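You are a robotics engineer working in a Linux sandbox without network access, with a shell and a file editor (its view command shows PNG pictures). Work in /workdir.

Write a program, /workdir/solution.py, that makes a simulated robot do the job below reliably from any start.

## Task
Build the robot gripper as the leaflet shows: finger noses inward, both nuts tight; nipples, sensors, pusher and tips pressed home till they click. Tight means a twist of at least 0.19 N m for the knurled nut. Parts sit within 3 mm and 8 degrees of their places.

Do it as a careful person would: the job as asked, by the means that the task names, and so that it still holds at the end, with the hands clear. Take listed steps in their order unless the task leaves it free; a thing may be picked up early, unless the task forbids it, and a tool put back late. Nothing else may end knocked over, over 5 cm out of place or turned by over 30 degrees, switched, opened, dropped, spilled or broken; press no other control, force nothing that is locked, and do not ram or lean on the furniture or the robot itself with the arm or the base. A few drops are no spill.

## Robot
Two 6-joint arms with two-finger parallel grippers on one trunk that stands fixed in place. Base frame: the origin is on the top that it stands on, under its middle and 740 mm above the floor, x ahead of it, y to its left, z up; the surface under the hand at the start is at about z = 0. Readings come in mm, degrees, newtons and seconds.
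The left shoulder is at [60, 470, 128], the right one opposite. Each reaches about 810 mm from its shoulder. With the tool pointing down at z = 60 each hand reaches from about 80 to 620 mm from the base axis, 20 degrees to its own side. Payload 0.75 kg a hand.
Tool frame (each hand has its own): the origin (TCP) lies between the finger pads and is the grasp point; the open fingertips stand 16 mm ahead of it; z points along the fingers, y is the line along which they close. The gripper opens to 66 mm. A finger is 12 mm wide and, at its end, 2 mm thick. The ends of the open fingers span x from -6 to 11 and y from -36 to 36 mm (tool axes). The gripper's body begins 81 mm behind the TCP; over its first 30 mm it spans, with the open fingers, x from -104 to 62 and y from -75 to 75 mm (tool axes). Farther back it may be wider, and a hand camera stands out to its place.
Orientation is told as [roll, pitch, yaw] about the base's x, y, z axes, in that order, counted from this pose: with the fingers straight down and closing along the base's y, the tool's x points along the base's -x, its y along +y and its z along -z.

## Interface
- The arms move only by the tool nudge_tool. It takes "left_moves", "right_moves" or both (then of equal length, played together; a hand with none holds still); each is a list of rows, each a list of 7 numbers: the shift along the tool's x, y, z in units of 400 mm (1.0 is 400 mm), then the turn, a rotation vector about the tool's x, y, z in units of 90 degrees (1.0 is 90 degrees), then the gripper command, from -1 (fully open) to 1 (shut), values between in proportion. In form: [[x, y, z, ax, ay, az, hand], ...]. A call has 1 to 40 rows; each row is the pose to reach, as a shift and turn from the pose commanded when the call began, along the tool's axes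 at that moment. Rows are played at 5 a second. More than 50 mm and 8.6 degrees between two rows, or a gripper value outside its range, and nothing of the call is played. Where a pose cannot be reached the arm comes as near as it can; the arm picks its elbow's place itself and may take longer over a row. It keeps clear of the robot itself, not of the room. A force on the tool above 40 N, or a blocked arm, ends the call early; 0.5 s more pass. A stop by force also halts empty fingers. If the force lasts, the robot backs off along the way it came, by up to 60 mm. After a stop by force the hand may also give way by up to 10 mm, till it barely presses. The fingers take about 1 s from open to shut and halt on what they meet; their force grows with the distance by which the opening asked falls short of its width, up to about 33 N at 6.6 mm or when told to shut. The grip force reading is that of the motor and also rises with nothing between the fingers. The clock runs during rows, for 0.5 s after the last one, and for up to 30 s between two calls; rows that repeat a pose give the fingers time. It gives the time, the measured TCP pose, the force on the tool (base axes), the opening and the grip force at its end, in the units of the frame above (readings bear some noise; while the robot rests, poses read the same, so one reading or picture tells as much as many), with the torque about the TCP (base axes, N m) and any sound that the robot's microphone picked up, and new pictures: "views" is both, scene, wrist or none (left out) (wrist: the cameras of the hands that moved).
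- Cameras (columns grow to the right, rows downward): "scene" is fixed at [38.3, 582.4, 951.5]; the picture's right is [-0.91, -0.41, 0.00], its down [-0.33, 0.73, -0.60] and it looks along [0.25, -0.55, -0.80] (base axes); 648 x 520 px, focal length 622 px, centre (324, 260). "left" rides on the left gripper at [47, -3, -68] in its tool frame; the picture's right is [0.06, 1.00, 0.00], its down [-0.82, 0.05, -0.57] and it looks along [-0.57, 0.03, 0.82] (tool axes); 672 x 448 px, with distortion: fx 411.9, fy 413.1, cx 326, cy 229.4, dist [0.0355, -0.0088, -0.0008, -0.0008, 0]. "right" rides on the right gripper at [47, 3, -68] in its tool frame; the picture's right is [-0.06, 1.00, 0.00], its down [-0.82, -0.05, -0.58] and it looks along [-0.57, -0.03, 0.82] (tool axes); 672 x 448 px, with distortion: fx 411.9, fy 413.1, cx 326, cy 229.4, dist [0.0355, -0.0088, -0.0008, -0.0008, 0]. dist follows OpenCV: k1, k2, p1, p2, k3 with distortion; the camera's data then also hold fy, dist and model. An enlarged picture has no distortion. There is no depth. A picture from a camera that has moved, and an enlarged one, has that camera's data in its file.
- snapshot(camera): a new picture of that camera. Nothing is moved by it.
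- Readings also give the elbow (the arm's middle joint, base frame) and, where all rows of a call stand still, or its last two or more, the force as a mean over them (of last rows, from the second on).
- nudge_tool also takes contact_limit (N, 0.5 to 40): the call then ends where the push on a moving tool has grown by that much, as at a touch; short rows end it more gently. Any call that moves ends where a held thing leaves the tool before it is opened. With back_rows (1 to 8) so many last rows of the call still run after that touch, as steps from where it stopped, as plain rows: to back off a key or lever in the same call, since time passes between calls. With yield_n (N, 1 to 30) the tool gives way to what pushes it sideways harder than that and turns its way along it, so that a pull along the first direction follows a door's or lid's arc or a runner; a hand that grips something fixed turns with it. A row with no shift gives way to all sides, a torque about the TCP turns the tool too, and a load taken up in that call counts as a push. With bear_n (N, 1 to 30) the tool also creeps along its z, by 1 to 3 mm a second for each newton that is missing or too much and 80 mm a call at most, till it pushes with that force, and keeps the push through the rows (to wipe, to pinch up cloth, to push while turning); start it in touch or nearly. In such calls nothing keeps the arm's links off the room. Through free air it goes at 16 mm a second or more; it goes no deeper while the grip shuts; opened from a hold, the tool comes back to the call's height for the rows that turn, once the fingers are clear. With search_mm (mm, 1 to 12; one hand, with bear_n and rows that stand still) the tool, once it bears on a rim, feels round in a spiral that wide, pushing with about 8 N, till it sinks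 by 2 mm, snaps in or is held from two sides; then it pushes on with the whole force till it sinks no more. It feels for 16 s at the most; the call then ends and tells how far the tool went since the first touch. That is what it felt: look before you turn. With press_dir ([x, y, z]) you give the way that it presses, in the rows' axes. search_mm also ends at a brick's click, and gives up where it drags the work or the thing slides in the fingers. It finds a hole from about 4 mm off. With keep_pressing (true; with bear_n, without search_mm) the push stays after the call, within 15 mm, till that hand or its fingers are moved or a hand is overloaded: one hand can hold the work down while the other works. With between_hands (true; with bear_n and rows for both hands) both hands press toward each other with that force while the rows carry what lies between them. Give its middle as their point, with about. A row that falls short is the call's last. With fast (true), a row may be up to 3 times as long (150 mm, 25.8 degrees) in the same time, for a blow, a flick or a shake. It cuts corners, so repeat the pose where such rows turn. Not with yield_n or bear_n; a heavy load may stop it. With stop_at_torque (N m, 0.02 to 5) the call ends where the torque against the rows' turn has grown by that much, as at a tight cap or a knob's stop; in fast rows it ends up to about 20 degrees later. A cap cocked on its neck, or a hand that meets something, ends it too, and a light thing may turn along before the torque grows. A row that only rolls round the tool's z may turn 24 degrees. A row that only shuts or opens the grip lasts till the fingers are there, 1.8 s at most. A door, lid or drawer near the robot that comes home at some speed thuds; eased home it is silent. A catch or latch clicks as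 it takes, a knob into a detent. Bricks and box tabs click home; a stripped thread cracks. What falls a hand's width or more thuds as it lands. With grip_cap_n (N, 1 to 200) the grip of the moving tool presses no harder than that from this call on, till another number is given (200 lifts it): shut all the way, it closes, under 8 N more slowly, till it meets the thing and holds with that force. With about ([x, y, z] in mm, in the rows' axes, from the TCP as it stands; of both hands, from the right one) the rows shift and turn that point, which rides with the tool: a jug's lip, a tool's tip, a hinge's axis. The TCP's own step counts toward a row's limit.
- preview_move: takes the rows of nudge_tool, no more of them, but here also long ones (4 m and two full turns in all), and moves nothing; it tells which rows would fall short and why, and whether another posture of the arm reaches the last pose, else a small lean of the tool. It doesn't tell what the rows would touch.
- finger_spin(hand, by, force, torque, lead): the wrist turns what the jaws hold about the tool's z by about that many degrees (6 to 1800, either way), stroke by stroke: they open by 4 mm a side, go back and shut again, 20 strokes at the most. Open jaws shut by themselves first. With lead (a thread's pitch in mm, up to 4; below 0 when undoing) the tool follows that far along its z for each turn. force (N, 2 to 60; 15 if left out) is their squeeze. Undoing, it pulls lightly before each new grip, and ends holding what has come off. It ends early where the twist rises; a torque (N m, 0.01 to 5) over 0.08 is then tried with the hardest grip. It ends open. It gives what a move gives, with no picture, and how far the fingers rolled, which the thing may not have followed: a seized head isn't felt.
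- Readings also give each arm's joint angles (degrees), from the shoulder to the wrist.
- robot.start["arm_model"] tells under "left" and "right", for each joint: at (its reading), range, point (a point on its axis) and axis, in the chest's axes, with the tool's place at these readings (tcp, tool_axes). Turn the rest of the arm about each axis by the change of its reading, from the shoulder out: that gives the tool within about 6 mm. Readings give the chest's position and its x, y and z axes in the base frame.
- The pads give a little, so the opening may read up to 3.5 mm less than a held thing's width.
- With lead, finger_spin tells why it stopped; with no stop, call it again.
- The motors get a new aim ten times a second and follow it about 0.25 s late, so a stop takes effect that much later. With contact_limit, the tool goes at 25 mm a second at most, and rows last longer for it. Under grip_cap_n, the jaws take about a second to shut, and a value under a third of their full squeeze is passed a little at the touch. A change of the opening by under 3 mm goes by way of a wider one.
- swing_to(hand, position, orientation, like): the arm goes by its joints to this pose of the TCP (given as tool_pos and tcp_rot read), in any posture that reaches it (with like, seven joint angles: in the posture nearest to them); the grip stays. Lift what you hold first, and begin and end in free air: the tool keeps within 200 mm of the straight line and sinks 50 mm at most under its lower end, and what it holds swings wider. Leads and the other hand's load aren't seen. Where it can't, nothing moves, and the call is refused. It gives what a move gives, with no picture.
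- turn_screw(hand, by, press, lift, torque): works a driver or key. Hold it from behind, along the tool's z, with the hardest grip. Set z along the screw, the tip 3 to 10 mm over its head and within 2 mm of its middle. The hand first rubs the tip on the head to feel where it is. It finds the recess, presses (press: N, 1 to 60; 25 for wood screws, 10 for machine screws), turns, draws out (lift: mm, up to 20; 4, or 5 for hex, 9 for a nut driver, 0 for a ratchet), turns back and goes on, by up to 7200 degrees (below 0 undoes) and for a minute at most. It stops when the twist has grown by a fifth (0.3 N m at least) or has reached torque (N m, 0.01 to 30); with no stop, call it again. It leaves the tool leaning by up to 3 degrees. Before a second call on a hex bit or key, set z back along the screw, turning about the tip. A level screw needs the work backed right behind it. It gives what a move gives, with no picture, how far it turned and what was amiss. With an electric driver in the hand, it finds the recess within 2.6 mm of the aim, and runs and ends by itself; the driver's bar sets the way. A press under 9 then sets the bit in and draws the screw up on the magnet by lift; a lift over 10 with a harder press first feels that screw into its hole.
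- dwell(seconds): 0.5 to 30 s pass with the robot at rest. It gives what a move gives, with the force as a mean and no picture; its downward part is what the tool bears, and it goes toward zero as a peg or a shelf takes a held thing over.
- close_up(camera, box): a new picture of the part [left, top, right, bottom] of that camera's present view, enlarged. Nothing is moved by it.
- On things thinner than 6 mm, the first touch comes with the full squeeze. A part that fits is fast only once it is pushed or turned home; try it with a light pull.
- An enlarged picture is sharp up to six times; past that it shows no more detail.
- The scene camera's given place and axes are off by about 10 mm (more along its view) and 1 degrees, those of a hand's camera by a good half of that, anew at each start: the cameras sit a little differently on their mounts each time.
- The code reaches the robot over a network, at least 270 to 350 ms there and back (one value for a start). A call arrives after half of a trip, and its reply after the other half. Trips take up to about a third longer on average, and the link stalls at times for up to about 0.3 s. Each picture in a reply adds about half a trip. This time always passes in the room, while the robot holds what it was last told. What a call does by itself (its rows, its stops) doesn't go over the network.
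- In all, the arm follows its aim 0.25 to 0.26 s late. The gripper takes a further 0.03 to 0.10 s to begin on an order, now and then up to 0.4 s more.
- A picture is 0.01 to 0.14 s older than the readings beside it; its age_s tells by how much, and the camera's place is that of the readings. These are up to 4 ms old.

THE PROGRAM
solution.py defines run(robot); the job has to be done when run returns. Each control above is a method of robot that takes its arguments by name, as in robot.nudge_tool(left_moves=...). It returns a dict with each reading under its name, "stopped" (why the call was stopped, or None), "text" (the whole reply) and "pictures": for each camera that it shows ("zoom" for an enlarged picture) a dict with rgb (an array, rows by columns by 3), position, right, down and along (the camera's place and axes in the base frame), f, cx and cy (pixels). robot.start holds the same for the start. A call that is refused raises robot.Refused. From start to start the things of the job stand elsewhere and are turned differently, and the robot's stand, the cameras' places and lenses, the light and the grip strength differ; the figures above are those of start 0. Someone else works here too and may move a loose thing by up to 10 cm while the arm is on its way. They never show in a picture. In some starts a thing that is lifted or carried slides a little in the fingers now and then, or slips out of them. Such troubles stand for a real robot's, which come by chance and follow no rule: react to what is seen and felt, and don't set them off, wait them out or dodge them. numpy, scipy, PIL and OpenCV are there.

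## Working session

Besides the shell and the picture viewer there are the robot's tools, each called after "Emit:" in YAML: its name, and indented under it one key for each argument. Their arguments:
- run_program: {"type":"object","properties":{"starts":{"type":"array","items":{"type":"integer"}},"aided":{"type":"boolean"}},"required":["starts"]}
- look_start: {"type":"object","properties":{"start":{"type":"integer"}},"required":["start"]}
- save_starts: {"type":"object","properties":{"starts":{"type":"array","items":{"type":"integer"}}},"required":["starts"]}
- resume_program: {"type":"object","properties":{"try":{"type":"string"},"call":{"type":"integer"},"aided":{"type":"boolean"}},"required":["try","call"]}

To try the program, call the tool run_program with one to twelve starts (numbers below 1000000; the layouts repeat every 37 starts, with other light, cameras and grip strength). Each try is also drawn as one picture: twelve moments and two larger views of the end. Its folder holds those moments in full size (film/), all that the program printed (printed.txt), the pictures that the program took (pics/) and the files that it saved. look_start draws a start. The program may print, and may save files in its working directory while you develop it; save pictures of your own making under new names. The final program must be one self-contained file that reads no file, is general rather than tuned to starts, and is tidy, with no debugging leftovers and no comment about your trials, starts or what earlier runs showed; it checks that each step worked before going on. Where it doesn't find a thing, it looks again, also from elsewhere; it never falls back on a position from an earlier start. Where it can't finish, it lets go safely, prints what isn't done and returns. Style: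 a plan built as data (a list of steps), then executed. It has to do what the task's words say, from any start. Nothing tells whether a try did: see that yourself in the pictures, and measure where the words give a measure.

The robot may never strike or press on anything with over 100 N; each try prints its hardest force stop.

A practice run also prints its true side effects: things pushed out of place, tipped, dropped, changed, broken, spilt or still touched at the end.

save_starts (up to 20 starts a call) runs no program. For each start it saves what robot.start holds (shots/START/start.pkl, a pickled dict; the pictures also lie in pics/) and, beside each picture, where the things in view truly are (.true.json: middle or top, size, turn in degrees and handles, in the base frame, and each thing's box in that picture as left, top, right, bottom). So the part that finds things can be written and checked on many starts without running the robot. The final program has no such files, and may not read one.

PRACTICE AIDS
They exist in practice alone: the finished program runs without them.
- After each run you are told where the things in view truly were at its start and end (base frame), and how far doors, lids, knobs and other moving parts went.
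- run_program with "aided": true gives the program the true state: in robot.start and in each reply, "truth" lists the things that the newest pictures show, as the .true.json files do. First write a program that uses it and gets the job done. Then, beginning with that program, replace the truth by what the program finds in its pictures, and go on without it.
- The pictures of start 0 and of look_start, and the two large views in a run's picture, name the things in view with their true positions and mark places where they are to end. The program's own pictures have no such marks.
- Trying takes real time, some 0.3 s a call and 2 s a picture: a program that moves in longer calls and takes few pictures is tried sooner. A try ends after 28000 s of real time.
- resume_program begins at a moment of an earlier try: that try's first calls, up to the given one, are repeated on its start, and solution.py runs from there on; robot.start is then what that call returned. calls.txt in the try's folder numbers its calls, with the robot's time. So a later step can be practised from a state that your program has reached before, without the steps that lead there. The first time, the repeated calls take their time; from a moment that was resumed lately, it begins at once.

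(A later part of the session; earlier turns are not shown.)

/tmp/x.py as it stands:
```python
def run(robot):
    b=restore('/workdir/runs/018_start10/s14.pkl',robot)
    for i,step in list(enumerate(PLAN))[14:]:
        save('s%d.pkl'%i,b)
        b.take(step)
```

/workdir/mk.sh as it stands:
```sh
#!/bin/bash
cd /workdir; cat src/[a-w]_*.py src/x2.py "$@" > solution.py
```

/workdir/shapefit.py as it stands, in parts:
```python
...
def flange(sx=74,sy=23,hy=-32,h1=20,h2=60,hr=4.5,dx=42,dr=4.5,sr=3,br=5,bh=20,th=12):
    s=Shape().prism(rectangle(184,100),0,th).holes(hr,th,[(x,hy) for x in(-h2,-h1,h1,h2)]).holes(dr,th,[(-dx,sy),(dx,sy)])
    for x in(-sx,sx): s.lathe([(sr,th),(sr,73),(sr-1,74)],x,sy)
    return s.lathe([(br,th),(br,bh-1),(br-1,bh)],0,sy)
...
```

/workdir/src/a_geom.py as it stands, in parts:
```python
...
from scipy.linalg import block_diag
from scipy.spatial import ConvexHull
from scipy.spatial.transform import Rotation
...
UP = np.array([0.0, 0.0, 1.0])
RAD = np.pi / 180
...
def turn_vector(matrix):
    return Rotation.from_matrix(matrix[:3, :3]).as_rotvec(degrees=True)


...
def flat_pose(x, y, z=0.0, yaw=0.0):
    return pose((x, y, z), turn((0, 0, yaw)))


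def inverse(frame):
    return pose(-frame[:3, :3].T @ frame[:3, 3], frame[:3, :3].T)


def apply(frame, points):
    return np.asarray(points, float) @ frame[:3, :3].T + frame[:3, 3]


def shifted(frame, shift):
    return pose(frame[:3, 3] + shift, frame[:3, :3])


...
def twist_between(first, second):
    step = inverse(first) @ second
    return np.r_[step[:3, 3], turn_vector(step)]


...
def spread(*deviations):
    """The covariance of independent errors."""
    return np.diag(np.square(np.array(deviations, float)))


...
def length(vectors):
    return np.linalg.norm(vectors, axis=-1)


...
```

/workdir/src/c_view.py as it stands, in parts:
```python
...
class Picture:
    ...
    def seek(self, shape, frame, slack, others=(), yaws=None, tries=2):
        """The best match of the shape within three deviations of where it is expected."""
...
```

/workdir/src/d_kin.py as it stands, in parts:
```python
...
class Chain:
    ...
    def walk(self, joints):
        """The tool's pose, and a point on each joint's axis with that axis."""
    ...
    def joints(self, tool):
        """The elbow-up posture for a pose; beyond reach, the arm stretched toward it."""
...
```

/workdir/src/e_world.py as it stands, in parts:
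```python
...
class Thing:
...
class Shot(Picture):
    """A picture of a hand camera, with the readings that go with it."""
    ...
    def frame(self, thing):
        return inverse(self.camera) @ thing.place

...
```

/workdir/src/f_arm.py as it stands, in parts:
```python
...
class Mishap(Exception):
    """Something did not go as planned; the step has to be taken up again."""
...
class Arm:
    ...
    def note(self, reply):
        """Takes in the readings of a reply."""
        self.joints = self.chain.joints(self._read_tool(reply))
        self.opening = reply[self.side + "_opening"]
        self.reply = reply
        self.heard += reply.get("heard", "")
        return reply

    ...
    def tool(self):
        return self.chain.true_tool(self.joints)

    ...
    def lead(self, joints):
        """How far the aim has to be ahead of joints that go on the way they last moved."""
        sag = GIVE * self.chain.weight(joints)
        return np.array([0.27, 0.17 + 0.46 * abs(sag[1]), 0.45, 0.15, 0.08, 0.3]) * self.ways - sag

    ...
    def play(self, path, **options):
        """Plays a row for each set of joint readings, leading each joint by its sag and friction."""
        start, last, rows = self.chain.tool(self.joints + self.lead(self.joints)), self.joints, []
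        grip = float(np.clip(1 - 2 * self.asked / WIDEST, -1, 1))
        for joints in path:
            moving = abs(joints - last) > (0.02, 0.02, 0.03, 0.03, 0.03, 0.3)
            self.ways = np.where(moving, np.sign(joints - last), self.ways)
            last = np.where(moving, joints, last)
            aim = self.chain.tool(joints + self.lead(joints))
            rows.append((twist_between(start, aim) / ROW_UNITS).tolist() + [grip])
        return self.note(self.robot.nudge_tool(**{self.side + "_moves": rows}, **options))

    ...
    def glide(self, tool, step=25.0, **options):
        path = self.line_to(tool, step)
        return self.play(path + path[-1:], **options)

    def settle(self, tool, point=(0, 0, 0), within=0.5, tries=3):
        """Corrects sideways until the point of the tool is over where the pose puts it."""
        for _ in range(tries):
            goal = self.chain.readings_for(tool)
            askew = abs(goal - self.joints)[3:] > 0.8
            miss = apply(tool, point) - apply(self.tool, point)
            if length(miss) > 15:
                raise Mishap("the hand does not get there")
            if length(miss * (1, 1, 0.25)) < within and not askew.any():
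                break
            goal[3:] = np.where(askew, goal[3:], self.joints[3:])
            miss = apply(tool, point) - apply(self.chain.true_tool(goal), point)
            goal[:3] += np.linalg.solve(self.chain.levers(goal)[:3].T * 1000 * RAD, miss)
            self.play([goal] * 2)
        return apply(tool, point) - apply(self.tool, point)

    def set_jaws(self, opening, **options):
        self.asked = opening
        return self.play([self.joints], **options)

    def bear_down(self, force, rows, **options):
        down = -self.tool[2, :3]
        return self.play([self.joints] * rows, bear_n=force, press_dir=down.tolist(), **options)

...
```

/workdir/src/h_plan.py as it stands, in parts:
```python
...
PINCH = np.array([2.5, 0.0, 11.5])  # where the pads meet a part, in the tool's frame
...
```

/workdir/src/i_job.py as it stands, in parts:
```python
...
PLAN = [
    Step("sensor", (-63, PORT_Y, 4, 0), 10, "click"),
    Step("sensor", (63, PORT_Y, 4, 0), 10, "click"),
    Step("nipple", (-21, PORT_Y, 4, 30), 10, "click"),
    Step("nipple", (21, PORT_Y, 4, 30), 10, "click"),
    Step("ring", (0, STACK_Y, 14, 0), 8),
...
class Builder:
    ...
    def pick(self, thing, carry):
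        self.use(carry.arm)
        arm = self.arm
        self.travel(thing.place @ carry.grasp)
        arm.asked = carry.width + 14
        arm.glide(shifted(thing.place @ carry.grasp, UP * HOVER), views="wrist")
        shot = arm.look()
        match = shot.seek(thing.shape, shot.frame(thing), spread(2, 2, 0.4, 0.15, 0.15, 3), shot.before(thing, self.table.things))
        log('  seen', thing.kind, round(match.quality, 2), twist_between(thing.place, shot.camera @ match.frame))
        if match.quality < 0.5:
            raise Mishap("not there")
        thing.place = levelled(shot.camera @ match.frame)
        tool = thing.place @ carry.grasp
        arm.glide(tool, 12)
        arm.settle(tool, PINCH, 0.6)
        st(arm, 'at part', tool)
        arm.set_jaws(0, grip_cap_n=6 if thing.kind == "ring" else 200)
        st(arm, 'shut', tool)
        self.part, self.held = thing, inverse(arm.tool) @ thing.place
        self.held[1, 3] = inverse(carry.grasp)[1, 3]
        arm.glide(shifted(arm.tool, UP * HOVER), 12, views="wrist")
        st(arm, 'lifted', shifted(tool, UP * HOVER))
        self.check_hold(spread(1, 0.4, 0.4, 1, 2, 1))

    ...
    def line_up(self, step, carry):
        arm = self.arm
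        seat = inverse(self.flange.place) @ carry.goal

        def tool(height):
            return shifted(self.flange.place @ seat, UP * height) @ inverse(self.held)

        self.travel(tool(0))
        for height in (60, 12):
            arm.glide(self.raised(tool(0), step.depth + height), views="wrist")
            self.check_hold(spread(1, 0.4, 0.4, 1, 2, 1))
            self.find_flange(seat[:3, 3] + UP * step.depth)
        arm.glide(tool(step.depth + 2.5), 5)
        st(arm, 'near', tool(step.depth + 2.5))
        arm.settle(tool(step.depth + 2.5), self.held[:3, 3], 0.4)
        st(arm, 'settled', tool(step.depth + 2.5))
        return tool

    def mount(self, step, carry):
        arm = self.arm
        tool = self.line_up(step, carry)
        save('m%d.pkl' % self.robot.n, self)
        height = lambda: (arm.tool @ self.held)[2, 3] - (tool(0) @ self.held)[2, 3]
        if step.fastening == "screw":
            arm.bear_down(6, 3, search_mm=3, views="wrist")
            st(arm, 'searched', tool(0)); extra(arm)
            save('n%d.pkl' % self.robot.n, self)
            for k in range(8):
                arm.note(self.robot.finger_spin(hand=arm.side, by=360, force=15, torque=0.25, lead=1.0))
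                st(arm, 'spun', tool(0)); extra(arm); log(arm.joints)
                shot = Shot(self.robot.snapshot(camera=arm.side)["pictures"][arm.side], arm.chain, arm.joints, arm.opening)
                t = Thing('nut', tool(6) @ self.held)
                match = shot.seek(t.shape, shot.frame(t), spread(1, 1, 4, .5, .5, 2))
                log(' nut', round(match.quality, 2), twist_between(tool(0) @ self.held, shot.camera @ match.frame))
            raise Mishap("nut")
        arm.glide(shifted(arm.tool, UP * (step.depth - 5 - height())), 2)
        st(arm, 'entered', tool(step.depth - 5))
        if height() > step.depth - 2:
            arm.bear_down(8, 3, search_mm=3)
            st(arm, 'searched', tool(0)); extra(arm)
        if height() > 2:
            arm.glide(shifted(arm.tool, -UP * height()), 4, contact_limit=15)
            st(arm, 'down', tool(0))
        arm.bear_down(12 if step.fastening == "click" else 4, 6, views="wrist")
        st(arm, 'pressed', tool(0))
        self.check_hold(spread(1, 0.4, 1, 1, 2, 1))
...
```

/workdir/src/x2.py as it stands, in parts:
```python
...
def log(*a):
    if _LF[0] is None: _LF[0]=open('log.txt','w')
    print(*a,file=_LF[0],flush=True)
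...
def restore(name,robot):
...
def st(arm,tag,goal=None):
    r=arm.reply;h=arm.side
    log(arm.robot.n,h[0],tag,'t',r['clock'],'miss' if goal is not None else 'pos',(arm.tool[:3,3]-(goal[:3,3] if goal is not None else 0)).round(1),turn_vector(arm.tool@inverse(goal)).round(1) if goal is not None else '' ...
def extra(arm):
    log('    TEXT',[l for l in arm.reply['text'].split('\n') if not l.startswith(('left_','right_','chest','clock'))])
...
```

```bash
cd /workdir
python3 - <<'E'
p='src/f_arm.py';s=open(p).read()
a=s.index('    def settle(');b=s.index('    def set_jaws(')
s=s[:a]+'''    def miss(self, tool, point):
        return apply(tool, point) - apply(self.tool, point)

    def steer(self, tool, point, share=1.0):
        """A short move of the tool's point; the wrist does the work of heavy joints that would turn back."""
        wanted = np.r_[self.miss(tool, point) * (share, share, 1), turn_vector(tool @ inverse(self.tool))]
        if length(wanted[:3]) > 25 or length(wanted[3:]) > 5:
            raise Mishap("the hand does not get there")
        read, points, axes = self.chain.walk(self.joints)
        care = np.array([1, 1, 0.4, 1, 1, 1])
        slopes = (np.c_[np.cross(axes, apply(read, point) - points) * RAD, axes] * care).T
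        onward = np.r_[self.ways[:3], 0, 0, 0]
        best = lsq_linear(slopes, wanted * care, method="bvls",
                          bounds=(np.where(onward > 0, 0, -9), np.where(onward < 0, 0, 9)))
        if best.cost > 0.6:
            best = lsq_linear(slopes, wanted * care, bounds=(-9, 9), method="bvls")
        self.play([self.joints + best.x / 2, self.joints + best.x])

'''+s[b:]
s=s.replace('[0.27, 0.17 + 0.46','[0.3, 0.17 + 0.46').replace('0.45, 0.15, 0.08, 0.3]','0.45, 0.1, 0.06, 0.25]').replace('(0.02, 0.02, 0.03, 0.03, 0.03, 0.3)','0.03')
open(p,'w').write(s)
p='src/a_geom.py';s=open(p).read()
s=s.replace('from scipy.spatial import','from scipy.optimize import lsq_linear\nfrom scipy.spatial import',1)
open(p,'w').write(s)
p='src/i_job.py';s=open(p).read()
s=s.replace('''        arm.glide(tool, 12)
        arm.settle(tool, PINCH, 0.6)
''','''        arm.glide(shifted(tool, UP * 5), 12)
        arm.steer(tool, PINCH)
''')
s=s.replace('''        arm.glide(tool(step.depth + 2.5), 5)
        st(arm, 'near', tool(step.depth + 2.5))
        arm.settle(tool(step.depth + 2.5), self.held[:3, 3], 0.4)
        st(arm, 'settled', tool(step.depth + 2.5))
''','''        for height, share in ((7, 1), (3, 0.7)):
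            arm.steer(tool(step.depth + height), self.held[:3, 3], share)
            st(arm, 'near', tool(step.depth + height))
''')
s=s.replace('''        if step.fastening == "screw":
''','''        for level in (-1, -5):
            arm.steer(tool(step.depth + level), self.held[:3, 3], 0.5)
            st(arm, 'enter', tool(step.depth + level))
        if step.fastening == "screw":
''')
s=s.replace('''        arm.glide(shifted(arm.tool, UP * (step.depth - 5 - height())), 2)
        st(arm, 'entered', tool(step.depth - 5))
''','')
s=s.replace('''            arm.bear_down(6, 3, search_mm=3, views="wrist")''','''            arm.bear_down(3, 4, views="wrist")''').replace('for k in range(8)','for k in range(3)')
open(p,'w').write(s)
E
./mk.sh /tmp/x.py
```

```text
(no output)
```

Emit:
resume_program:
  try: "018_start10"
  call: 361

```text
start 10: the program crashed; ended at 786 s after 22 calls; force stops 0; side effects: gripper nut0 is still touched; picture: runs/021_start10/film.png
truly, at the start (base frame, mm): gripper flange middle [197.0, 44.0, 37.0], turned -12.0 degrees; dowel pin middle [343.0, -1.0, 15.0], turned -135.0 degrees; dowel pin middle [171.0, -109.0, 15.0], turned 28.0 degrees; orange cushion ring middle [425.0, -469.0, 5.0], turned -104.0 degrees; yellow housing middle [428.0, -71.0, 12.0], turned 87.0 degrees; piston middle [422.0, -341.0, 24.0], turned 30.0 degrees; blue guide plate middle [55.0, 291.0, 7.0], turned -159.0 degrees; jaw slide middle [376.0, -208.0, 18.0], turned 82.0 degrees; jaw slide middle [248.0, -355.0, 18.0], turned -116.0 degrees; black cover plate middle [277.0, 299.0, 5.0], turned -60.0 degrees; gripper finger middle [184.0, -313.0, 24.0], turned 93.0 degrees; gripper finger middle [165.0, -248.0, 24.0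], turned 120.0 degrees; brass hose nipple middle [120.0, -57.0, 17.0], turned -111.0 degrees; brass hose nipple middle [364.0, -413.0, 17.0], turned 5.0 degrees; green sensor middle [76.0, -349.0, 18.0], turned -53.0 degrees; green sensor middle [526.0, -293.0, 18.0], turned 173.0 degrees
truly, at the end (base frame, mm): gripper flange middle [197.0, 45.0, 37.0], turned -12.0 degrees; yellow housing middle [203.0, 66.0, 26.0], turned -12.0 degrees; piston middle [202.0, 66.0, 48.0], turned 90.0 degrees; blue guide plate middle [201.0, 66.0, 45.0], turned -12.0 degrees; jaw slide middle [169.0, 73.0, 60.0], turned 168.0 degrees; jaw slide middle [234.0, 60.0, 60.0], turned -12.0 degrees; black cover plate middle [202.0, 66.0, 57.0], turned -12.0 degrees; gripper finger middle [184.0, -313.0, 24.0], turned 93.0 degrees; gripper finger middle [165.0, -248.0, 24.0], turned 120.0 degrees; green sensor middle [252.0, 0.0, 22.0], turned -81.0 degrees; green sensor middle [129.0, 27.0, 22.0], turned -109.0 degrees; knurled nut middle [130.0, 82.0, 76.0], turned -108.0 degrees; knurled nut middle [553.0, -225.0, 9.0], turned 116.0 degrees; white pusher middle [202.0, 66.0, 72.0], turned 21.0 degrees; red finger tip middle [380.0, -463.0, 10.0], turned 125.0 degrees; pin holder middle [240.0, -195.0, 8.0], turned -90.0 degrees
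Traceback (most recent call last):
  File "solution.py", line 1508, in run
    b.take(step)
    ~~~~~~^^^^^^
  File "solution.py", line 1465, in take
    return self.mount(step, carry)
           ~~~~~~~~~~^^^^^^^^^^^^^
  File "solution.py", line 1442, in mount
    raise Mishap("nut")
<run_path>.Mishap: nut
```

```bash
cd /workdir && cat runs/021_start10/log.txt | cut -c1-420
```

```text
## 361 nut [ 239. -416.] right direct cost 3.1 joints [ 17. -16. 151.   0.  45.  -1.] [83. 46. 47.  0. 87.  6.] 0.3
  seen nut 0.86 [-0.89 -0.08 -0.14  0.    0.01 -0.01]
366 r at part t 685.4 miss [-0.7 -0.2  0.7] [-0.   0.2  0.4] F [1.7, 1.5, 2.5] open 39.7 0.2  
367 r shut t 686.7 miss [-0.5 -1.1 -0.2] [-0.4 -0.   0.7] F [1.2, -1.7, 7.4] open 24.8 30.0  
368 r lifted t 688.5 miss [-0.9 -0.2 -1.7] [-0.2  0.   0.6] F [-0.1, -1.7, -4.8] open 24.8 30.0  
  held 0.94 96 [0.84 0.06 0.18] [ 0.15  0.15 -0.03]
  held 0.96 96 [ 0.14 -0.04 -0.01] [0.23 0.14 0.  ]
  flange 0.86 58 [ 0.41 -0.09 -0.31] [-0.03 -0.14  0.02]
  held 0.95 96 [ 0.05 -0.01 -0.02] [0.06 0.08 0.  ]
  flange 0.94 62 [-0.21 -0.03 -0.25] [-0.02 -0.11  0.16]
373 r near t 698.8 miss [-0.4  0.3  3.5] [ 0.7  0.3 -0.2] F [1.3, 16.0, 1.9] open 24.8 29.9  
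374 r near t 700.0 miss [0.7 0.5 3.7] [ 0.8 -0.1 -0.1] F [-0.6, 5.5, 0.4] open 24.8 30.5  
375 r enter t 701.3 miss [0.7 0.1 1. ] [ 0.7 -0.1 -0.1] F [0.7, 15.3, 4.6] open 24.8 30.1  
376 r enter t 702.5 miss [-0.   0.2  0.2] [0.7 0.2 0.3] F [0.8, 10.5, 1.8] open 24.8 29.8  
377 r searched t 704.2 miss [-0.2 -0.   6.7] [1.1 0.2 0.3] F [0.4, 10.4, 9.8] open 24.8 30.6  
    TEXT ["right joints allow a turn about the tool's z of: [170.0, -180.0]"]
378 r spun t 731.6 miss [-0.1 -2.9  4.5] [  -1.1    1.7 -171.1] F [0.6, 7.9, 2.9] open 24.8 13.5 the arm has no room for the strokes {'fingers rolled': 153.0, 'strokes': 5}
    TEXT ['fingers rolled: 153.0', 'strokes: 5', 'stopped: the arm has no room for the strokes']
[ 83.29  44.42  48.68   0.19  84.6  175.38]
 nut 0.95 [-0.4  -0.25  6.25  0.32 -0.16  0.  ]
380 r spun t 761.8 miss [-0.1 -4.7  5.9] [  -1.9    1.2 -168.8] F [2.1, 7.9, 5.0] open 24.8 13.1 the arm has no room for the strokes {'fingers rolled': 3.0, 'strokes': 3}
    TEXT ['fingers rolled: 3.0', 'strokes: 3', 'stopped: the arm has no room for the strokes']
[ 83.1   44.34  48.57   0.63  85.25 172.85]
 nut 0.96 [-0.68 -0.32  6.17  0.41 -0.08  0.  ]
382 r spun t 785.6 miss [-0.2 -6.6  6.4] [  -3.     0.4 -171.2] F [-1.7, -0.2, -0.2] open 24.8 12.1 the arm has no room for the strokes {'fingers rolled': 3.0, 'strokes': 3}
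    TEXT ['fingers rolled: 3.0', 'strokes: 3', 'stopped: the arm has no room for the strokes']
[ 82.87  44.43  48.33   1.21  86.04 175.09]
 nut 0.95 [-0.34 -0.2   6.23  0.36 -0.11  0.  ]
```

```bash
cd /workdir && cat > /tmp/y.py <<'E'
def run(robot):
    b=restore('/workdir/runs/021_start10/n377.pkl',robot)
    arm=b.arm;arm.note(robot.start);seat=b.flange.place@flat_pose(*PLAN[14].seat)
    def nut():
        shot = Shot(b.robot.snapshot(camera=arm.side)["pictures"][arm.side], arm.chain, arm.joints, arm.opening)
        t = Thing('nut', shifted(seat,UP*4))
        match = shot.seek(t.shape, shot.frame(t), spread(1, 1, 3, .5, .5, 2))
        log(' nut', round(match.quality, 2), twist_between(seat, shot.camera @ match.frame),arm.joints,arm.reply['right_ft_torque'])
    for by in (40,90):
        arm.note(b.robot.finger_spin(hand=arm.side, by=by, force=15, torque=0.25, lead=1.0))
        st(arm,'spun');nut()
    arm.set_jaws(36);st(arm,'open')
    def roll(to,step=20,**k):
        q=arm.joints.copy();n=int(abs(to-q[5])/step)+1
        rows=[[0,0,0,0,0,(to-q[5])*(i+1)/n/90,float(np.clip(1-2*arm.asked/66,-1,1))] for i in range(n)]
        arm.note(b.robot.nudge_tool(right_moves=rows,**k));st(arm,'roll');log(arm.joints,arm.reply['right_ft_torque'])
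    roll(-120)
    arm.note(b.robot.finger_spin(hand=arm.side, by=360, force=15, torque=0.25, lead=1.0))
    st(arm,'spun');nut()
    for k in range(3):
        arm.set_jaws(36);roll(-120);nut()
        arm.set_jaws(0,grip_cap_n=10);st(arm,'shut')
        roll(120,stop_at_torque=0.12);nut()
E
./mk.sh /tmp/y.py
```

```text
(no output)
```

Emit:
resume_program:
  try: "021_start10"
  call: 377

```text
start 10: the program ran to its end; ended at 783 s after 26 calls; force stops 0; side effects: gripper nut0 is still touched; picture: runs/022_start10/film.png
truly, at the start (base frame, mm): gripper flange middle [197.0, 44.0, 37.0], turned -12.0 degrees; dowel pin middle [343.0, -1.0, 15.0], turned -135.0 degrees; dowel pin middle [171.0, -109.0, 15.0], turned 28.0 degrees; orange cushion ring middle [425.0, -469.0, 5.0], turned -104.0 degrees; yellow housing middle [428.0, -71.0, 12.0], turned 87.0 degrees; piston middle [422.0, -341.0, 24.0], turned 30.0 degrees; blue guide plate middle [55.0, 291.0, 7.0], turned -159.0 degrees; jaw slide middle [376.0, -208.0, 18.0], turned 82.0 degrees; jaw slide middle [248.0, -355.0, 18.0], turned -116.0 degrees; black cover plate middle [277.0, 299.0, 5.0], turned -60.0 degrees; gripper finger middle [184.0, -313.0, 24.0], turned 93.0 degrees; gripper finger middle [165.0, -248.0, 24.0], turned 120.0 degrees; brass hose nipple middle [120.0, -57.0, 17.0], turned -111.0 degrees; brass hose nipple middle [364.0, -413.0, 17.0], turned 5.0 degrees; green sensor middle [76.0, -349.0, 18.0], turned -53.0 degrees; green sensor middle [526.0, -293.0, 18.0], turned 173.0 degrees
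truly, at the end (base frame, mm): gripper flange middle [197.0, 45.0, 37.0], turned -12.0 degrees; yellow housing middle [203.0, 66.0, 26.0], turned -12.0 degrees; blue guide plate middle [201.0, 66.0, 45.0], turned -12.0 degrees; jaw slide middle [170.0, 74.0, 60.0], turned 168.0 degrees; black cover plate middle [202.0, 67.0, 57.0], turned -12.0 degrees; gripper finger middle [184.0, -313.0, 24.0], turned 93.0 degrees; gripper finger middle [165.0, -248.0, 24.0], turned 120.0 degrees; brass hose nipple middle [211.0, 9.0, 21.0], turned -12.0 degrees; brass hose nipple middle [170.0, 18.0, 21.0], turned -13.0 degrees; green sensor middle [252.0, 0.0, 22.0], turned -81.0 degrees; green sensor middle [129.0, 27.0, 22.0], turned -109.0 degrees; knurled nut middle [130.0, 82.0, 73.0], turned -80.0 degrees; knurled nut middle [553.0, -225.0, 9.0], turned 116.0 degrees; white pusher middle [202.0, 66.0, 72.0], turned 21.0 degrees; red finger tip middle [380.0, -463.0, 10.0], turned 125.0 degrees; pin holder middle [240.0, -195.0, 8.0], turned -90.0 degrees
```

```bash
cd /workdir && cat runs/022_start10/log.txt | cut -c1-420
```

```text
378 r spun t 709.8 pos [131.1  82.6  85.9]  F [0.6, 5.1, 1.8] open 40.3 0.1  {'fingers rolled': 40.0, 'strokes': 1}
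 nut 0.87 [ 0.01 -0.12  6.46 -0.21  0.17  0.  ] [83.51 44.51 48.43 -0.46 83.73 44.3 ] [-0.04, 0.05, 0.09]
380 r spun t 718.5 pos [130.6  81.5  85.2]  F [0.2, 5.0, 1.9] open 40.3 0.0  {'fingers rolled': 90.0, 'strokes': 2}
 nut 0.87 [ 0.18 -0.56  6.32  0.27  0.12  0.  ] [ 83.44  44.48  48.62  -0.16  83.86 134.  ] [-0.09, -0.05, 0.1]
382 r open t 720.1 pos [130.6  81.6  85. ]  F [0.6, 6.8, 2.2] open 36.3 0.0  
383 r roll t 723.6 pos [131.7  80.8  84.6]  F [-1.1, -2.8, -0.1] open 36.3 0.1  
[  83.41   44.63   48.47   -0.39   84.15 -119.59] [0.11, -0.08, -0.04]
384 r spun t 744.8 pos [128.1  82.6  87. ]  F [-2.4, -15.6, -2.4] open 38.8 0.2  {'fingers rolled': 360.0, 'strokes': 3}
 nut 0.85 [ 0.11 -0.41  5.3   0.19  0.25 -0.  ] [ 83.7   45.45  46.49  -0.13  85.69 107.72] [0.07, 0.02, 0.03]
387 r roll t 750.5 pos [128.8  84.2  86.5]  F [0.4, 3.1, 1.9] open 35.6 0.0  
[  83.68   45.42   46.64   -0.21   85.06 -119.55] [-0.02, -0.02, -0.04]
 nut 0.93 [-0.37 -0.75  5.35  0.19  0.1  -0.  ] [  83.68   45.42   46.64   -0.21   85.06 -119.55] [-0.02, -0.02, -0.04]
389 r shut t 753.0 pos [131.   81.3  84.7]  F [0.3, -2.2, 0.8] open 25.1 8.1  
390 r roll t 757.6 pos [130.6  81.3  84.2]  F [-0.8, -8.3, 0.0] open 25.4 8.4  
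[ 83.51  45.47  46.98  -0.36  85.46 119.05] [0.07, -0.1, 0.13]
 nut 0.94 [ 0.36 -0.35  4.84  0.06  0.23  0.  ] [ 83.51  45.47  46.98  -0.36  85.46 119.05] [0.07, -0.1, 0.13]
393 r roll t 762.7 pos [130.3  82.   84.1]  F [-1.0, -7.9, -2.7] open 36.3 0.0  
[  83.51   45.56   46.83   -0.25   85.41 -119.39] [0.06, -0.01, -0.07]
 nut 0.87 [-0.23 -0.76  4.57  0.12  0.07 -0.  ] [  83.51   45.56   46.83   -0.25   85.41 -119.39] [0.06, -0.01, -0.07]
395 r shut t 765.4 pos [131.1  81.5  84.3]  F [-0.6, -5.0, 0.2] open 25.4 7.7  
396 r roll t 769.8 pos [130.5  81.4  83.8]  F [-0.7, -8.5, -0.7] open 25.4 8.3  
[ 83.51  45.61  46.81  -0.32  85.58 119.24] [0.09, -0.06, 0.12]
 nut 0.94 [ 0.08 -0.21  4.28  0.06  0.23  0.  ] [ 83.51  45.61  46.81  -0.32  85.58 119.24] [0.09, -0.06, 0.12]
399 r roll t 775.2 pos [130.9  83.8  84.1]  F [0.2, 2.1, 0.1] open 36.3 0.2  
[  83.48   45.5    46.95   -0.28   84.76 -119.13] [0.1, 0.02, -0.07]
 nut 0.87 [-0.32 -0.1   4.12  0.11  0.03  0.  ] [  83.48   45.5    46.95   -0.28   84.76 -119.13] [0.1, 0.02, -0.07]
401 r shut t 777.9 pos [132.   81.9  82.9]  F [-0.3, 2.7, -0.1] open 25.1 8.3  
402 r roll t 782.4 pos [130.2  81.6  82.3]  F [0.9, -1.6, -0.1] open 24.8 9.0  
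[ 83.51  45.63  47.06  -0.23  85.27 119.24] [0.02, -0.03, 0.07]
 nut 0.95 [ 0.06 -0.14  3.36  0.09  0.21  0.  ] [ 83.51  45.63  47.06  -0.23  85.27 119.24] [0.02, -0.03, 0.07]
```

```bash
cd /workdir && cat > /tmp/y.py <<'E'
def run(robot):
    b=restore('/workdir/runs/021_start10/n377.pkl',robot);b.robot.n=402
    arm=b.arm;arm.note(robot.start);seat=b.flange.place@flat_pose(*PLAN[14].seat)
    def nut():
        shot = Shot(b.robot.snapshot(camera=arm.side)["pictures"][arm.side], arm.chain, arm.joints, arm.opening)
        t = Thing('nut', shifted(seat,UP*2))
        match = shot.seek(t.shape, shot.frame(t), spread(1, 1, 3, .5, .5, 2))
        log(' nut', round(match.quality, 2), twist_between(seat, shot.camera @ match.frame))
    def roll(to,step=20,hold=0,**k):
        q=arm.joints.copy();n=int(abs(to-q[5])/step)+1
        rows=[[0,0,0,0,0,(to-q[5])*(i+1)/n/90,float(np.clip(1-2*arm.asked/66,-1,1))] for i in range(n)]
        arm.note(b.robot.nudge_tool(right_moves=rows+rows[-1:]*hold,**k));st(arm,'roll %.1f T %s'%(arm.joints[5],arm.reply['right_ft_torque']))
    for k in range(8):
        arm.set_jaws(36);roll(-120);nut()
        arm.set_jaws(0,grip_cap_n=10)
        roll(120,stop_at_torque=0.12)
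        if arm.reply['stopped']: break
    extra(arm)
    arm.set_jaws(36);roll(-120);nut()
    arm.set_jaws(0,grip_cap_n=200)
    for k in range(24):
        roll(arm.joints[5]+5,2,3)
        if k==0: extra(arm)
    nut()
E
./mk.sh /tmp/y.py
```

```text
(no output)
```

Emit:
resume_program:
  try: "022_start10"
  call: 402

```text
start 10: the program ran to its end; ended at 892 s after 54 calls; force stops 0; side effects: gripper nut0 is still touched; picture: runs/023_start10/film.png
truly, at the start (base frame, mm): gripper flange middle [197.0, 44.0, 37.0], turned -12.0 degrees; dowel pin middle [343.0, -1.0, 15.0], turned -135.0 degrees; dowel pin middle [171.0, -109.0, 15.0], turned 28.0 degrees; orange cushion ring middle [425.0, -469.0, 5.0], turned -104.0 degrees; yellow housing middle [428.0, -71.0, 12.0], turned 87.0 degrees; piston middle [422.0, -341.0, 24.0], turned 30.0 degrees; blue guide plate middle [55.0, 291.0, 7.0], turned -159.0 degrees; jaw slide middle [376.0, -208.0, 18.0], turned 82.0 degrees; jaw slide middle [248.0, -355.0, 18.0], turned -116.0 degrees; black cover plate middle [277.0, 299.0, 5.0], turned -60.0 degrees; gripper finger middle [184.0, -313.0, 24.0], turned 93.0 degrees; gripper finger middle [165.0, -248.0, 24.0], turned 120.0 degrees; brass hose nipple middle [120.0, -57.0, 17.0], turned -111.0 degrees; brass hose nipple middle [364.0, -413.0, 17.0], turned 5.0 degrees; green sensor middle [76.0, -349.0, 18.0], turned -53.0 degrees; green sensor middle [526.0, -293.0, 18.0], turned 173.0 degrees
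truly, at the end (base frame, mm): gripper flange middle [192.0, 54.0, 37.0], turned -17.0 degrees; yellow housing middle [199.0, 75.0, 26.0], turned -17.0 degrees; piston middle [198.0, 75.0, 48.0], turned 86.0 degrees; blue guide plate middle [197.0, 75.0, 45.0], turned -17.0 degrees; jaw slide middle [165.0, 85.0, 60.0], turned 163.0 degrees; black cover plate middle [198.0, 75.0, 56.0], turned -16.0 degrees; gripper finger middle [184.0, -313.0, 24.0], turned 93.0 degrees; gripper finger middle [165.0, -248.0, 24.0], turned 120.0 degrees; brass hose nipple middle [203.0, 17.0, 21.0], turned -16.0 degrees; brass hose nipple middle [163.0, 29.0, 21.0], turned -17.0 degrees; green sensor middle [122.0, 41.0, 22.0], turned -114.0 degrees; knurled nut middle [127.0, 96.0, 70.0], turned 27.0 degrees; knurled nut middle [553.0, -225.0, 9.0], turned 116.0 degrees; white pusher middle [198.0, 75.0, 72.0], turned 16.0 degrees; red finger tip middle [380.0, -463.0, 10.0], turned 125.0 degrees; pin holder middle [240.0, -195.0, 8.0], turned -90.0 degrees
```

```bash
cd /workdir && cat runs/023_start10/log.txt | cut -c1-420
```

```text
404 r roll -119.8 T [0.04, -0.05, -0.07] t 787.0 pos [130.   82.3  82.6]  F [-0.9, -10.1, -2.3] open 35.6 0.0  
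 nut 0.87 [-0.49 -0.44  3.05 -0.02  0.1  -0.  ]
407 r roll 119.2 T [-0.03, 0.02, 0.1] t 792.8 pos [130.   81.9  82.8]  F [-1.1, -7.4, 0.3] open 24.8 8.1  
409 r roll -119.3 T [-0.08, -0.02, -0.04] t 797.3 pos [130.9  83.9  84.1]  F [0.5, 7.9, 0.9] open 35.6 0.0  
 nut 0.91 [-0.37 -1.05  2.62 -0.13  0.01 -0.  ]
412 r roll 119.7 T [-0.16, 0.09, 0.1] t 803.3 pos [129.7  82.3  83.4]  F [1.1, 7.7, 1.7] open 24.8 8.6  
414 r roll -119.5 T [-0.03, 0.08, -0.09] t 807.8 pos [130.8  83.5  83.9]  F [0.7, 8.9, 0.2] open 35.6 0.0  
 nut 0.87 [-0.19 -0.29  1.95  0.01  0.07  0.  ]
417 r roll 119.3 T [0.0, -0.06, 0.09] t 813.9 pos [130.5  82.   82.9]  F [0.7, -2.5, 0.2] open 24.8 8.5  
419 r roll -119.0 T [0.07, 0.05, -0.03] t 818.5 pos [130.4  82.6  84.3]  F [-1.0, -7.7, -1.3] open 35.6 0.2  
 nut 0.86 [-0.44 -0.07  1.15  0.02  0.06 -0.  ]
422 r roll 119.2 T [-0.09, 0.06, 0.24] t 824.2 pos [129.9  82.1  82.4]  F [-1.0, -9.3, 0.2] open 25.1 9.6  
424 r roll -119.5 T [0.04, -0.01, -0.03] t 828.7 pos [130.1  82.   82.6]  F [-1.0, -10.8, -2.4] open 36.0 0.1  
 nut 0.86 [-0.32  0.14  0.16 -0.07 -0.04  0.  ]
427 r roll 23.7 T [-0.01, -0.04, -0.04] t 834.6 pos [120.5  80.6  83. ]  F [-0.8, -0.3, 0.2] open 5.6 0.0 stopped in row 9 (right hand): the held thing left the tool; the commanded pose is now the measured one 
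    TEXT ["right joints allow a turn about the tool's z of: [150.0, -190.0]", 'stopped in row 9 (right hand): the held thing left the tool; the commanded pose is now the measured one']
429 r roll -119.3 T [0.13, 0.07, -0.29] t 839.0 pos [156.3  77.8  82.6]  F [5.5, -6.6, -5.6] open 36.3 0.7  
 nut 0.29 [-3.59  5.14  9.84 -0.33 -0.24 -0.01]
432 r roll -115.6 T [0.04, -0.05, 0.07] t 843.2 pos [139.1  76.5  81.1]  F [2.0, -4.8, 0.4] open 0.0 21.5  
    TEXT ["right joints allow a turn about the tool's z of: [290.0, -60.0]"]
433 r roll -110.5 T [-0.14, 0.08, 0.12] t 845.2 pos [138.6  76.2  81.2]  F [4.1, 9.1, 5.0] open 0.0 22.5  
434 r roll -105.4 T [0.08, 0.02, 0.14] t 847.3 pos [137.4  75.6  81.9]  F [0.4, -9.9, -2.2] open 0.0 22.0  
435 r roll -100.5 T [-0.22, 0.07, 0.14] t 849.4 pos [136.9  75.3  82. ]  F [3.8, 7.3, 6.9] open 0.0 21.8  
436 r roll -95.5 T [0.12, 0.04, 0.09] t 851.5 pos [136.   75.3  83. ]  F [1.4, -13.8, 0.0] open 0.0 21.9  
437 r roll -90.1 T [0.1, 0.08, 0.1] t 853.6 pos [135.5  75.3  83. ]  F [1.3, -13.0, -1.2] open 0.0 21.5  
438 r roll -85.6 T [-0.2, -0.05, 0.1] t 855.6 pos [135.   75.1  82.9]  F [3.6, 0.3, 4.5] open 0.0 22.2  
439 r roll -80.2 T [0.02, 0.05, 0.1] t 857.7 pos [134.4  74.8  82.7]  F [0.4, -13.3, 0.3] open 0.0 21.6  
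440 r roll -75.2 T [0.04, 0.03, 0.07] t 859.8 pos [133.9  74.7  82.9]  F [0.1, -18.5, -1.4] open 0.0 21.6  
441 r roll -70.4 T [0.11, 0.01, 0.1] t 861.8 pos [133.5  74.7  83.1]  F [-0.7, -21.5, -2.4] open 0.0 22.0  
442 r roll -65.6 T [0.05, 0.01, 0.06] t 864.0 pos [132.8  74.8  83.3]  F [0.7, -11.6, 0.2] open 0.0 22.2  
443 r roll -60.7 T [-0.24, -0.09, 0.07] t 866.0 pos [132.1  75.1  83.3]  F [1.7, -1.3, 6.4] open 0.0 22.3  
444 r roll -55.6 T [-0.24, -0.07, 0.08] t 868.1 pos [131.6  75.4  83.6]  F [1.6, -2.3, 4.5] open 0.0 22.0  
445 r roll -50.5 T [-0.15, -0.02, 0.11] t 870.3 pos [131.1  75.3  83.7]  F [0.5, -4.4, 3.6] open 0.0 22.1  
446 r roll -45.5 T [0.08, 0.01, 0.11] t 872.4 pos [130.6  75.6  83.6]  F [-0.6, -20.0, -1.7] open 0.0 22.1  
447 r roll -40.6 T [0.08, 0.0, -0.01] t 874.5 pos [130.   75.4  84. ]  F [0.2, -20.1, -1.7] open 0.0 21.8  
448 r roll -35.1 T [-0.25, 0.06, 0.05] t 876.6 pos [129.4  75.9  83.9]  F [1.6, 6.5, 7.8] open 0.0 21.6  
449 r roll -30.2 T [0.11, 0.0, 0.03] t 878.6 pos [128.9  76.   83.9]  F [-0.9, -12.9, -1.2] open 0.0 21.9  
450 r roll -25.4 T [-0.27, 0.06, 0.09] t 880.7 pos [128.9  76.2  83.6]  F [1.8, 6.4, 6.5] open 0.0 22.3  
451 r roll -20.7 T [-0.15, 0.02, 0.09] t 882.7 pos [128.3  76.3  83.5]  F [-0.2, -3.7, 2.0] open 0.0 21.9  
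452 r roll -15.4 T [-0.29, 0.07, 0.08] t 884.8 pos [127.8  76.3  83.3]  F [1.6, 4.4, 5.7] open 0.0 21.9  
453 r roll -10.4 T [0.1, -0.02, 0.1] t 886.9 pos [127.4  76.4  83.5]  F [-1.4, -12.3, 0.1] open 0.0 21.7  
454 r roll -5.2 T [-0.25, 0.05, 0.09] t 889.0 pos [126.9  76.4  83. ]  F [0.0, 3.6, 5.1] open 0.0 21.7  
455 r roll -0.5 T [-0.26, 0.1, 0.08] t 891.0 pos [126.4  76.5  82.8]  F [0.8, 4.1, 5.5] open 0.0 22.1  
 nut 0.42 [ 0.52 -0.68 -0.66  0.04  0.02 -0.  ]
```

```bash
cd /workdir && python3 - <<'E'
s=open('/tmp/y.py').read()
a=s.index('    for k in range(8):')
s=s[:a].replace('n=402','n=420')+'''    arm.set_jaws(0,grip_cap_n=200)
    roll(40,12,2)
    for k in range(22):
        roll(arm.joints[5]+6,3,2)
        if arm.reply['stopped'] or arm.opening<22: break
    nut()
'''
open('/tmp/y.py','w').write(s)
E
./mk.sh /tmp/y.py
```

```text
(no output)
```

Emit:
resume_program:
  try: "023_start10"
  call: 420

```text
start 10: the program ran to its end; ended at 866 s after 25 calls; force stops 0; side effects: gripper nut0 is still touched; picture: runs/024_start10/film.png
truly, at the start (base frame, mm): gripper flange middle [197.0, 44.0, 37.0], turned -12.0 degrees; dowel pin middle [343.0, -1.0, 15.0], turned -135.0 degrees; dowel pin middle [171.0, -109.0, 15.0], turned 28.0 degrees; orange cushion ring middle [425.0, -469.0, 5.0], turned -104.0 degrees; yellow housing middle [428.0, -71.0, 12.0], turned 87.0 degrees; piston middle [422.0, -341.0, 24.0], turned 30.0 degrees; blue guide plate middle [55.0, 291.0, 7.0], turned -159.0 degrees; jaw slide middle [376.0, -208.0, 18.0], turned 82.0 degrees; jaw slide middle [248.0, -355.0, 18.0], turned -116.0 degrees; black cover plate middle [277.0, 299.0, 5.0], turned -60.0 degrees; gripper finger middle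 [184.0, -313.0, 24.0], turned 93.0 degrees; gripper finger middle [165.0, -248.0, 24.0], turned 120.0 degrees; brass hose nipple middle [120.0, -57.0, 17.0], turned -111.0 degrees; brass hose nipple middle [364.0, -413.0, 17.0], turned 5.0 degrees; green sensor middle [76.0, -349.0, 18.0], turned -53.0 degrees; green sensor middle [526.0, -293.0, 18.0], turned 173.0 degrees
truly, at the end (base frame, mm): gripper flange middle [197.0, 44.0, 37.0], turned -12.0 degrees; yellow housing middle [202.0, 65.0, 26.0], turned -12.0 degrees; piston middle [201.0, 66.0, 48.0], turned 91.0 degrees; blue guide plate middle [201.0, 66.0, 45.0], turned -12.0 degrees; jaw slide middle [169.0, 73.0, 60.0], turned 168.0 degrees; jaw slide middle [233.0, 59.0, 60.0], turned -12.0 degrees; black cover plate middle [201.0, 66.0, 56.0], turned -12.0 degrees; gripper finger middle [184.0, -313.0, 24.0], turned 93.0 degrees; gripper finger middle [165.0, -248.0, 24.0], turned 120.0 degrees; green sensor middle [129.0, 26.0, 22.0], turned -109.0 degrees; knurled nut middle [129.0, 81.0, 70.0], turned 17.0 degrees; knurled nut middle [553.0, -225.0, 9.0], turned 116.0 degrees; white pusher middle [201.0, 66.0, 72.0], turned 21.0 degrees; red finger tip middle [380.0, -463.0, 10.0], turned 125.0 degrees; pin holder middle [240.0, -195.0, 8.0], turned -90.0 degrees; leaflet middle [580.0, 30.0, 133.0], turned -90.0 degrees
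```

```bash
cd /workdir && cat runs/024_start10/log.txt | cut -c1-420
```

```text
422 r roll 39.5 T [-0.27, -0.05, 0.1] t 824.3 pos [129.8  80.9  83. ]  F [0.1, 0.2, 0.0] open 24.2 30.5  
423 r roll 45.7 T [-0.34, -0.07, 0.11] t 826.1 pos [129.7  81.   83. ]  F [1.0, 0.0, 1.0] open 24.2 30.3  
424 r roll 51.4 T [-0.3, -0.12, 0.11] t 827.9 pos [129.7  81.1  83. ]  F [-0.5, 0.9, 1.7] open 24.2 30.2  
425 r roll 57.4 T [-0.36, -0.12, 0.15] t 829.8 pos [129.6  81.3  83. ]  F [0.9, 2.0, 1.3] open 24.2 29.8  
426 r roll 63.7 T [0.15, 0.01, 0.1] t 831.6 pos [129.5  81.4  83. ]  F [-1.6, -14.9, 0.1] open 24.2 30.0  
427 r roll 69.5 T [0.11, 0.03, 0.09] t 833.5 pos [129.4  81.6  82.8]  F [-1.2, -13.4, -0.3] open 24.2 29.8  
428 r roll 75.4 T [0.19, -0.03, 0.12] t 835.3 pos [129.3  81.7  82.8]  F [-0.5, -8.2, 0.1] open 24.2 30.4  
429 r roll 81.5 T [0.07, 0.03, 0.1] t 837.3 pos [129.3  81.9  82.8]  F [0.3, -4.4, -0.5] open 24.2 29.7  
430 r roll 87.6 T [-0.04, 0.0, 0.1] t 839.2 pos [129.3  82.   82.8]  F [0.4, 3.5, 2.2] open 24.2 30.0  
431 r roll 93.6 T [-0.07, 0.07, 0.12] t 841.0 pos [129.3  82.1  82.7]  F [0.3, 1.6, -0.6] open 24.2 30.0  
432 r roll 99.1 T [0.18, -0.13, 0.14] t 842.9 pos [129.5  82.2  82.8]  F [-1.8, -16.3, -0.2] open 24.2 29.5  
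433 r roll 105.3 T [-0.12, 0.02, 0.13] t 844.8 pos [129.5  82.3  82.7]  F [-0.5, 2.4, 0.5] open 24.2 30.5  
434 r roll 111.6 T [0.02, 0.06, 0.17] t 846.6 pos [129.6  82.5  82.8]  F [-0.8, -6.0, -0.1] open 24.2 29.6  
435 r roll 117.5 T [-0.31, 0.13, 0.19] t 848.5 pos [129.6  82.6  82.8]  F [1.3, 11.5, 3.3] open 24.2 29.9  
436 r roll 123.3 T [0.16, -0.14, 0.22] t 850.4 pos [129.7  82.7  82.7]  F [0.5, -5.9, -0.1] open 24.2 29.9  
437 r roll 129.1 T [0.2, -0.19, 0.29] t 852.3 pos [129.7  82.9  82.8]  F [-0.3, -6.5, -0.3] open 24.2 29.7  
438 r roll 135.0 T [0.06, 0.09, 0.37] t 854.2 pos [129.7  83.   82.9]  F [-0.6, -7.3, 0.1] open 24.5 29.9  
439 r roll 140.7 T [0.14, -0.08, 0.3] t 856.0 pos [129.2  84.1  82.9]  F [0.0, -5.5, -0.2] open 24.5 29.5  
440 r roll 147.1 T [-0.12, 0.14, 0.33] t 857.9 pos [128.9  85.5  82.9]  F [1.6, 8.1, 0.1] open 24.2 30.3  
441 r roll 153.1 T [-0.05, 0.09, 0.23] t 859.8 pos [129.4  85.9  82.8]  F [2.5, 18.9, 3.4] open 23.9 29.5  
442 r roll 159.0 T [0.04, 0.01, 0.32] t 861.6 pos [129.2  86.6  82.6]  F [0.7, 5.0, 0.0] open 23.6 29.8  
443 r roll 165.1 T [0.12, -0.14, 0.24] t 863.5 pos [129.1  86.7  82.7]  F [0.7, 6.6, 0.2] open 23.2 30.3  
444 r roll 170.6 T [-0.06, -0.04, 0.47] t 865.4 pos [129.6  86.6  82.7]  F [1.3, 15.5, -0.4] open 23.2 30.2  
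 nut 0.9 [-0.42 -1.83  0.43  0.27  0.16  0.  ]
```

```bash
cd /workdir && python3 - <<'E'
s=open('/tmp/y.py').read()
a=s.index('    arm.set_jaws(0,grip_cap_n=200)')
s=s[:a]+'''    def tr(full=0):
        r=b.robot.snapshot(camera='right')
        T=r['truth'];T=T['things'] if isinstance(T,dict) else T
        log('   truth',[t if full else (t['name'],t['centre'],t['yaw']) for t in T if 'nut' in t['name'] or 'flange' in t['name']])
    tr(1)
    for tq in (0.2,0.25,0.3,0.4):
        arm.note(b.robot.finger_spin(hand=arm.side, by=360, force=15, torque=tq, lead=1.0))
        st(arm,'spun %.1f'%arm.joints[5]);tr()
        arm.set_jaws(38);roll(-60)
    nut()
'''
open('/tmp/y.py','w').write(s)
E
./mk.sh /tmp/y.py
```

```text
(no output)
```

Emit:
resume_program:
  try: "023_start10"
  call: 420
  aided: true

```text
start 10: the program ran to its end; ended at 884 s after 18 calls; force stops 0; side effects: gripper nut0 is still touched; picture: runs/025_start10/film.png
truly, at the start (base frame, mm): gripper flange middle [197.0, 44.0, 37.0], turned -12.0 degrees; dowel pin middle [343.0, -1.0, 15.0], turned -135.0 degrees; dowel pin middle [171.0, -109.0, 15.0], turned 28.0 degrees; orange cushion ring middle [425.0, -469.0, 5.0], turned -104.0 degrees; yellow housing middle [428.0, -71.0, 12.0], turned 87.0 degrees; piston middle [422.0, -341.0, 24.0], turned 30.0 degrees; blue guide plate middle [55.0, 291.0, 7.0], turned -159.0 degrees; jaw slide middle [376.0, -208.0, 18.0], turned 82.0 degrees; jaw slide middle [248.0, -355.0, 18.0], turned -116.0 degrees; black cover plate middle [277.0, 299.0, 5.0], turned -60.0 degrees; gripper finger middle [184.0, -313.0, 24.0], turned 93.0 degrees; gripper finger middle [165.0, -248.0, 24.0], turned 120.0 degrees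; brass hose nipple middle [120.0, -57.0, 17.0], turned -111.0 degrees; brass hose nipple middle [364.0, -413.0, 17.0], turned 5.0 degrees; green sensor middle [76.0, -349.0, 18.0], turned -53.0 degrees; green sensor middle [526.0, -293.0, 18.0], turned 173.0 degrees
truly, at the end (base frame, mm): gripper flange middle [208.0, 67.0, 37.0], turned -25.0 degrees; yellow housing middle [218.0, 86.0, 26.0], turned -25.0 degrees; blue guide plate middle [216.0, 87.0, 45.0], turned -25.0 degrees; jaw slide middle [187.0, 101.0, 60.0], turned 155.0 degrees; jaw slide middle [246.0, 73.0, 60.0], turned -25.0 degrees; black cover plate middle [217.0, 87.0, 56.0], turned -25.0 degrees; gripper finger middle [184.0, -313.0, 24.0], turned 93.0 degrees; gripper finger middle [165.0, -248.0, 24.0], turned 120.0 degrees; brass hose nipple middle [175.0, 47.0, 21.0], turned -26.0 degrees; green sensor middle [137.0, 65.0, 22.0], turned -122.0 degrees; knurled nut middle [150.0, 118.0, 70.0], turned 7.0 degrees; knurled nut middle [553.0, -225.0, 9.0], turned 116.0 degrees; red finger tip middle [380.0, -463.0, 10.0], turned 125.0 degrees; pin holder middle [240.0, -195.0, 8.0], turned -90.0 degrees; leaflet middle [580.0, 30.0, 133.0], turned -90.0 degrees
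```

```bash
cd /workdir && cat runs/025_start10*/log.txt | cut -c1-520
```

```text
   truth [{'name': 'gripper flange', 'centre': [197.0, 45.0, 37.0], 'size': [184.0, 100.0, 74.0], 'yaw': -13.0, 'tilt': 0, 'foot_top_z': [0.0, 74.0]}, {'name': 'knurled nut', 'centre': [130.0, 83.0, 71.0], 'size': [26.0, 26.0, 18.0], 'yaw': -79.0, 'tilt': 0, 'foot_top_z': [62.0, 80.0]}, {'name': 'knurled nut', 'centre': [553.0, -225.0, 9.0], 'size': [26.0, 26.0, 18.0], 'yaw': 116.0, 'tilt': 0, 'foot_top_z': [0.0, 18.0]}]
422 r spun 175.4 t 858.0 pos [130.7  87.1  76.8]  F [0.8, 11.9, 5.0] open 23.6 12.3 the arm has no room for the strokes {'fingers rolled': 300.0, 'strokes': 5}
   truth [('gripper flange', [197.0, 45.0, 37.0], -12.0), ('knurled nut', [130.0, 82.0, 70.0], 32.0), ('knurled nut', [553.0, -225.0, 9.0], 116.0)]
425 r roll -58.2 T [0.23, -0.02, -0.24] t 863.0 pos [110.7  85.3  76.1]  F [-4.4, -7.1, 1.7] open 37.2 0.0  
426 r spun -59.0 t 866.8 pos [127.4  86.8  76.5]  F [-1.4, -4.7, -0.3] open 0.0 7.0 the jaws are shut, and hold nothing {'fingers rolled': 0.0, 'strokes': 0}
   truth [('gripper flange', [207.0, 61.0, 37.0], -22.0), ('knurled nut', [147.0, 109.0, 70.0], 10.0), ('knurled nut', [553.0, -225.0, 9.0], 116.0)]
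429 r roll -59.9 T [0.07, 0.01, -0.09] t 870.0 pos [122.7  85.5  77.6]  F [-3.2, -18.5, -3.0] open 37.8 0.0  
430 r spun -60.1 t 873.5 pos [127.2  86.1  77.5]  F [-0.4, -7.9, -1.7] open 0.0 0.0 the jaws are shut, and hold nothing {'fingers rolled': 0.0, 'strokes': 0}
   truth [('gripper flange', [208.0, 66.0, 37.0], -24.0), ('knurled nut', [149.0, 116.0, 70.0], 8.0), ('knurled nut', [553.0, -225.0, 9.0], 116.0)]
433 r roll -59.9 T [-0.11, -0.12, 0.05] t 876.5 pos [125.3  86.7  77.2]  F [-0.8, 8.7, 3.5] open 37.2 0.1  
434 r spun -60.2 t 880.1 pos [128.   86.8  76.8]  F [-0.2, -5.0, -1.2] open 0.0 21.9 the jaws are shut, and hold nothing {'fingers rolled': 0.0, 'strokes': 0}
   truth [('gripper flange', [208.0, 67.0, 37.0], -25.0), ('knurled nut', [150.0, 118.0, 70.0], 7.0), ('knurled nut', [553.0, -225.0, 9.0], 116.0)]
437 r roll -60.1 T [-0.03, 0.05, 0.0] t 883.1 pos [127.4  84.8  77.2]  F [-0.6, -6.8, -0.8] open 37.8 0.2  
 nut 0.23 [ 0.91 -1.78 -6.19  0.1  -0.05  0.  ]
```

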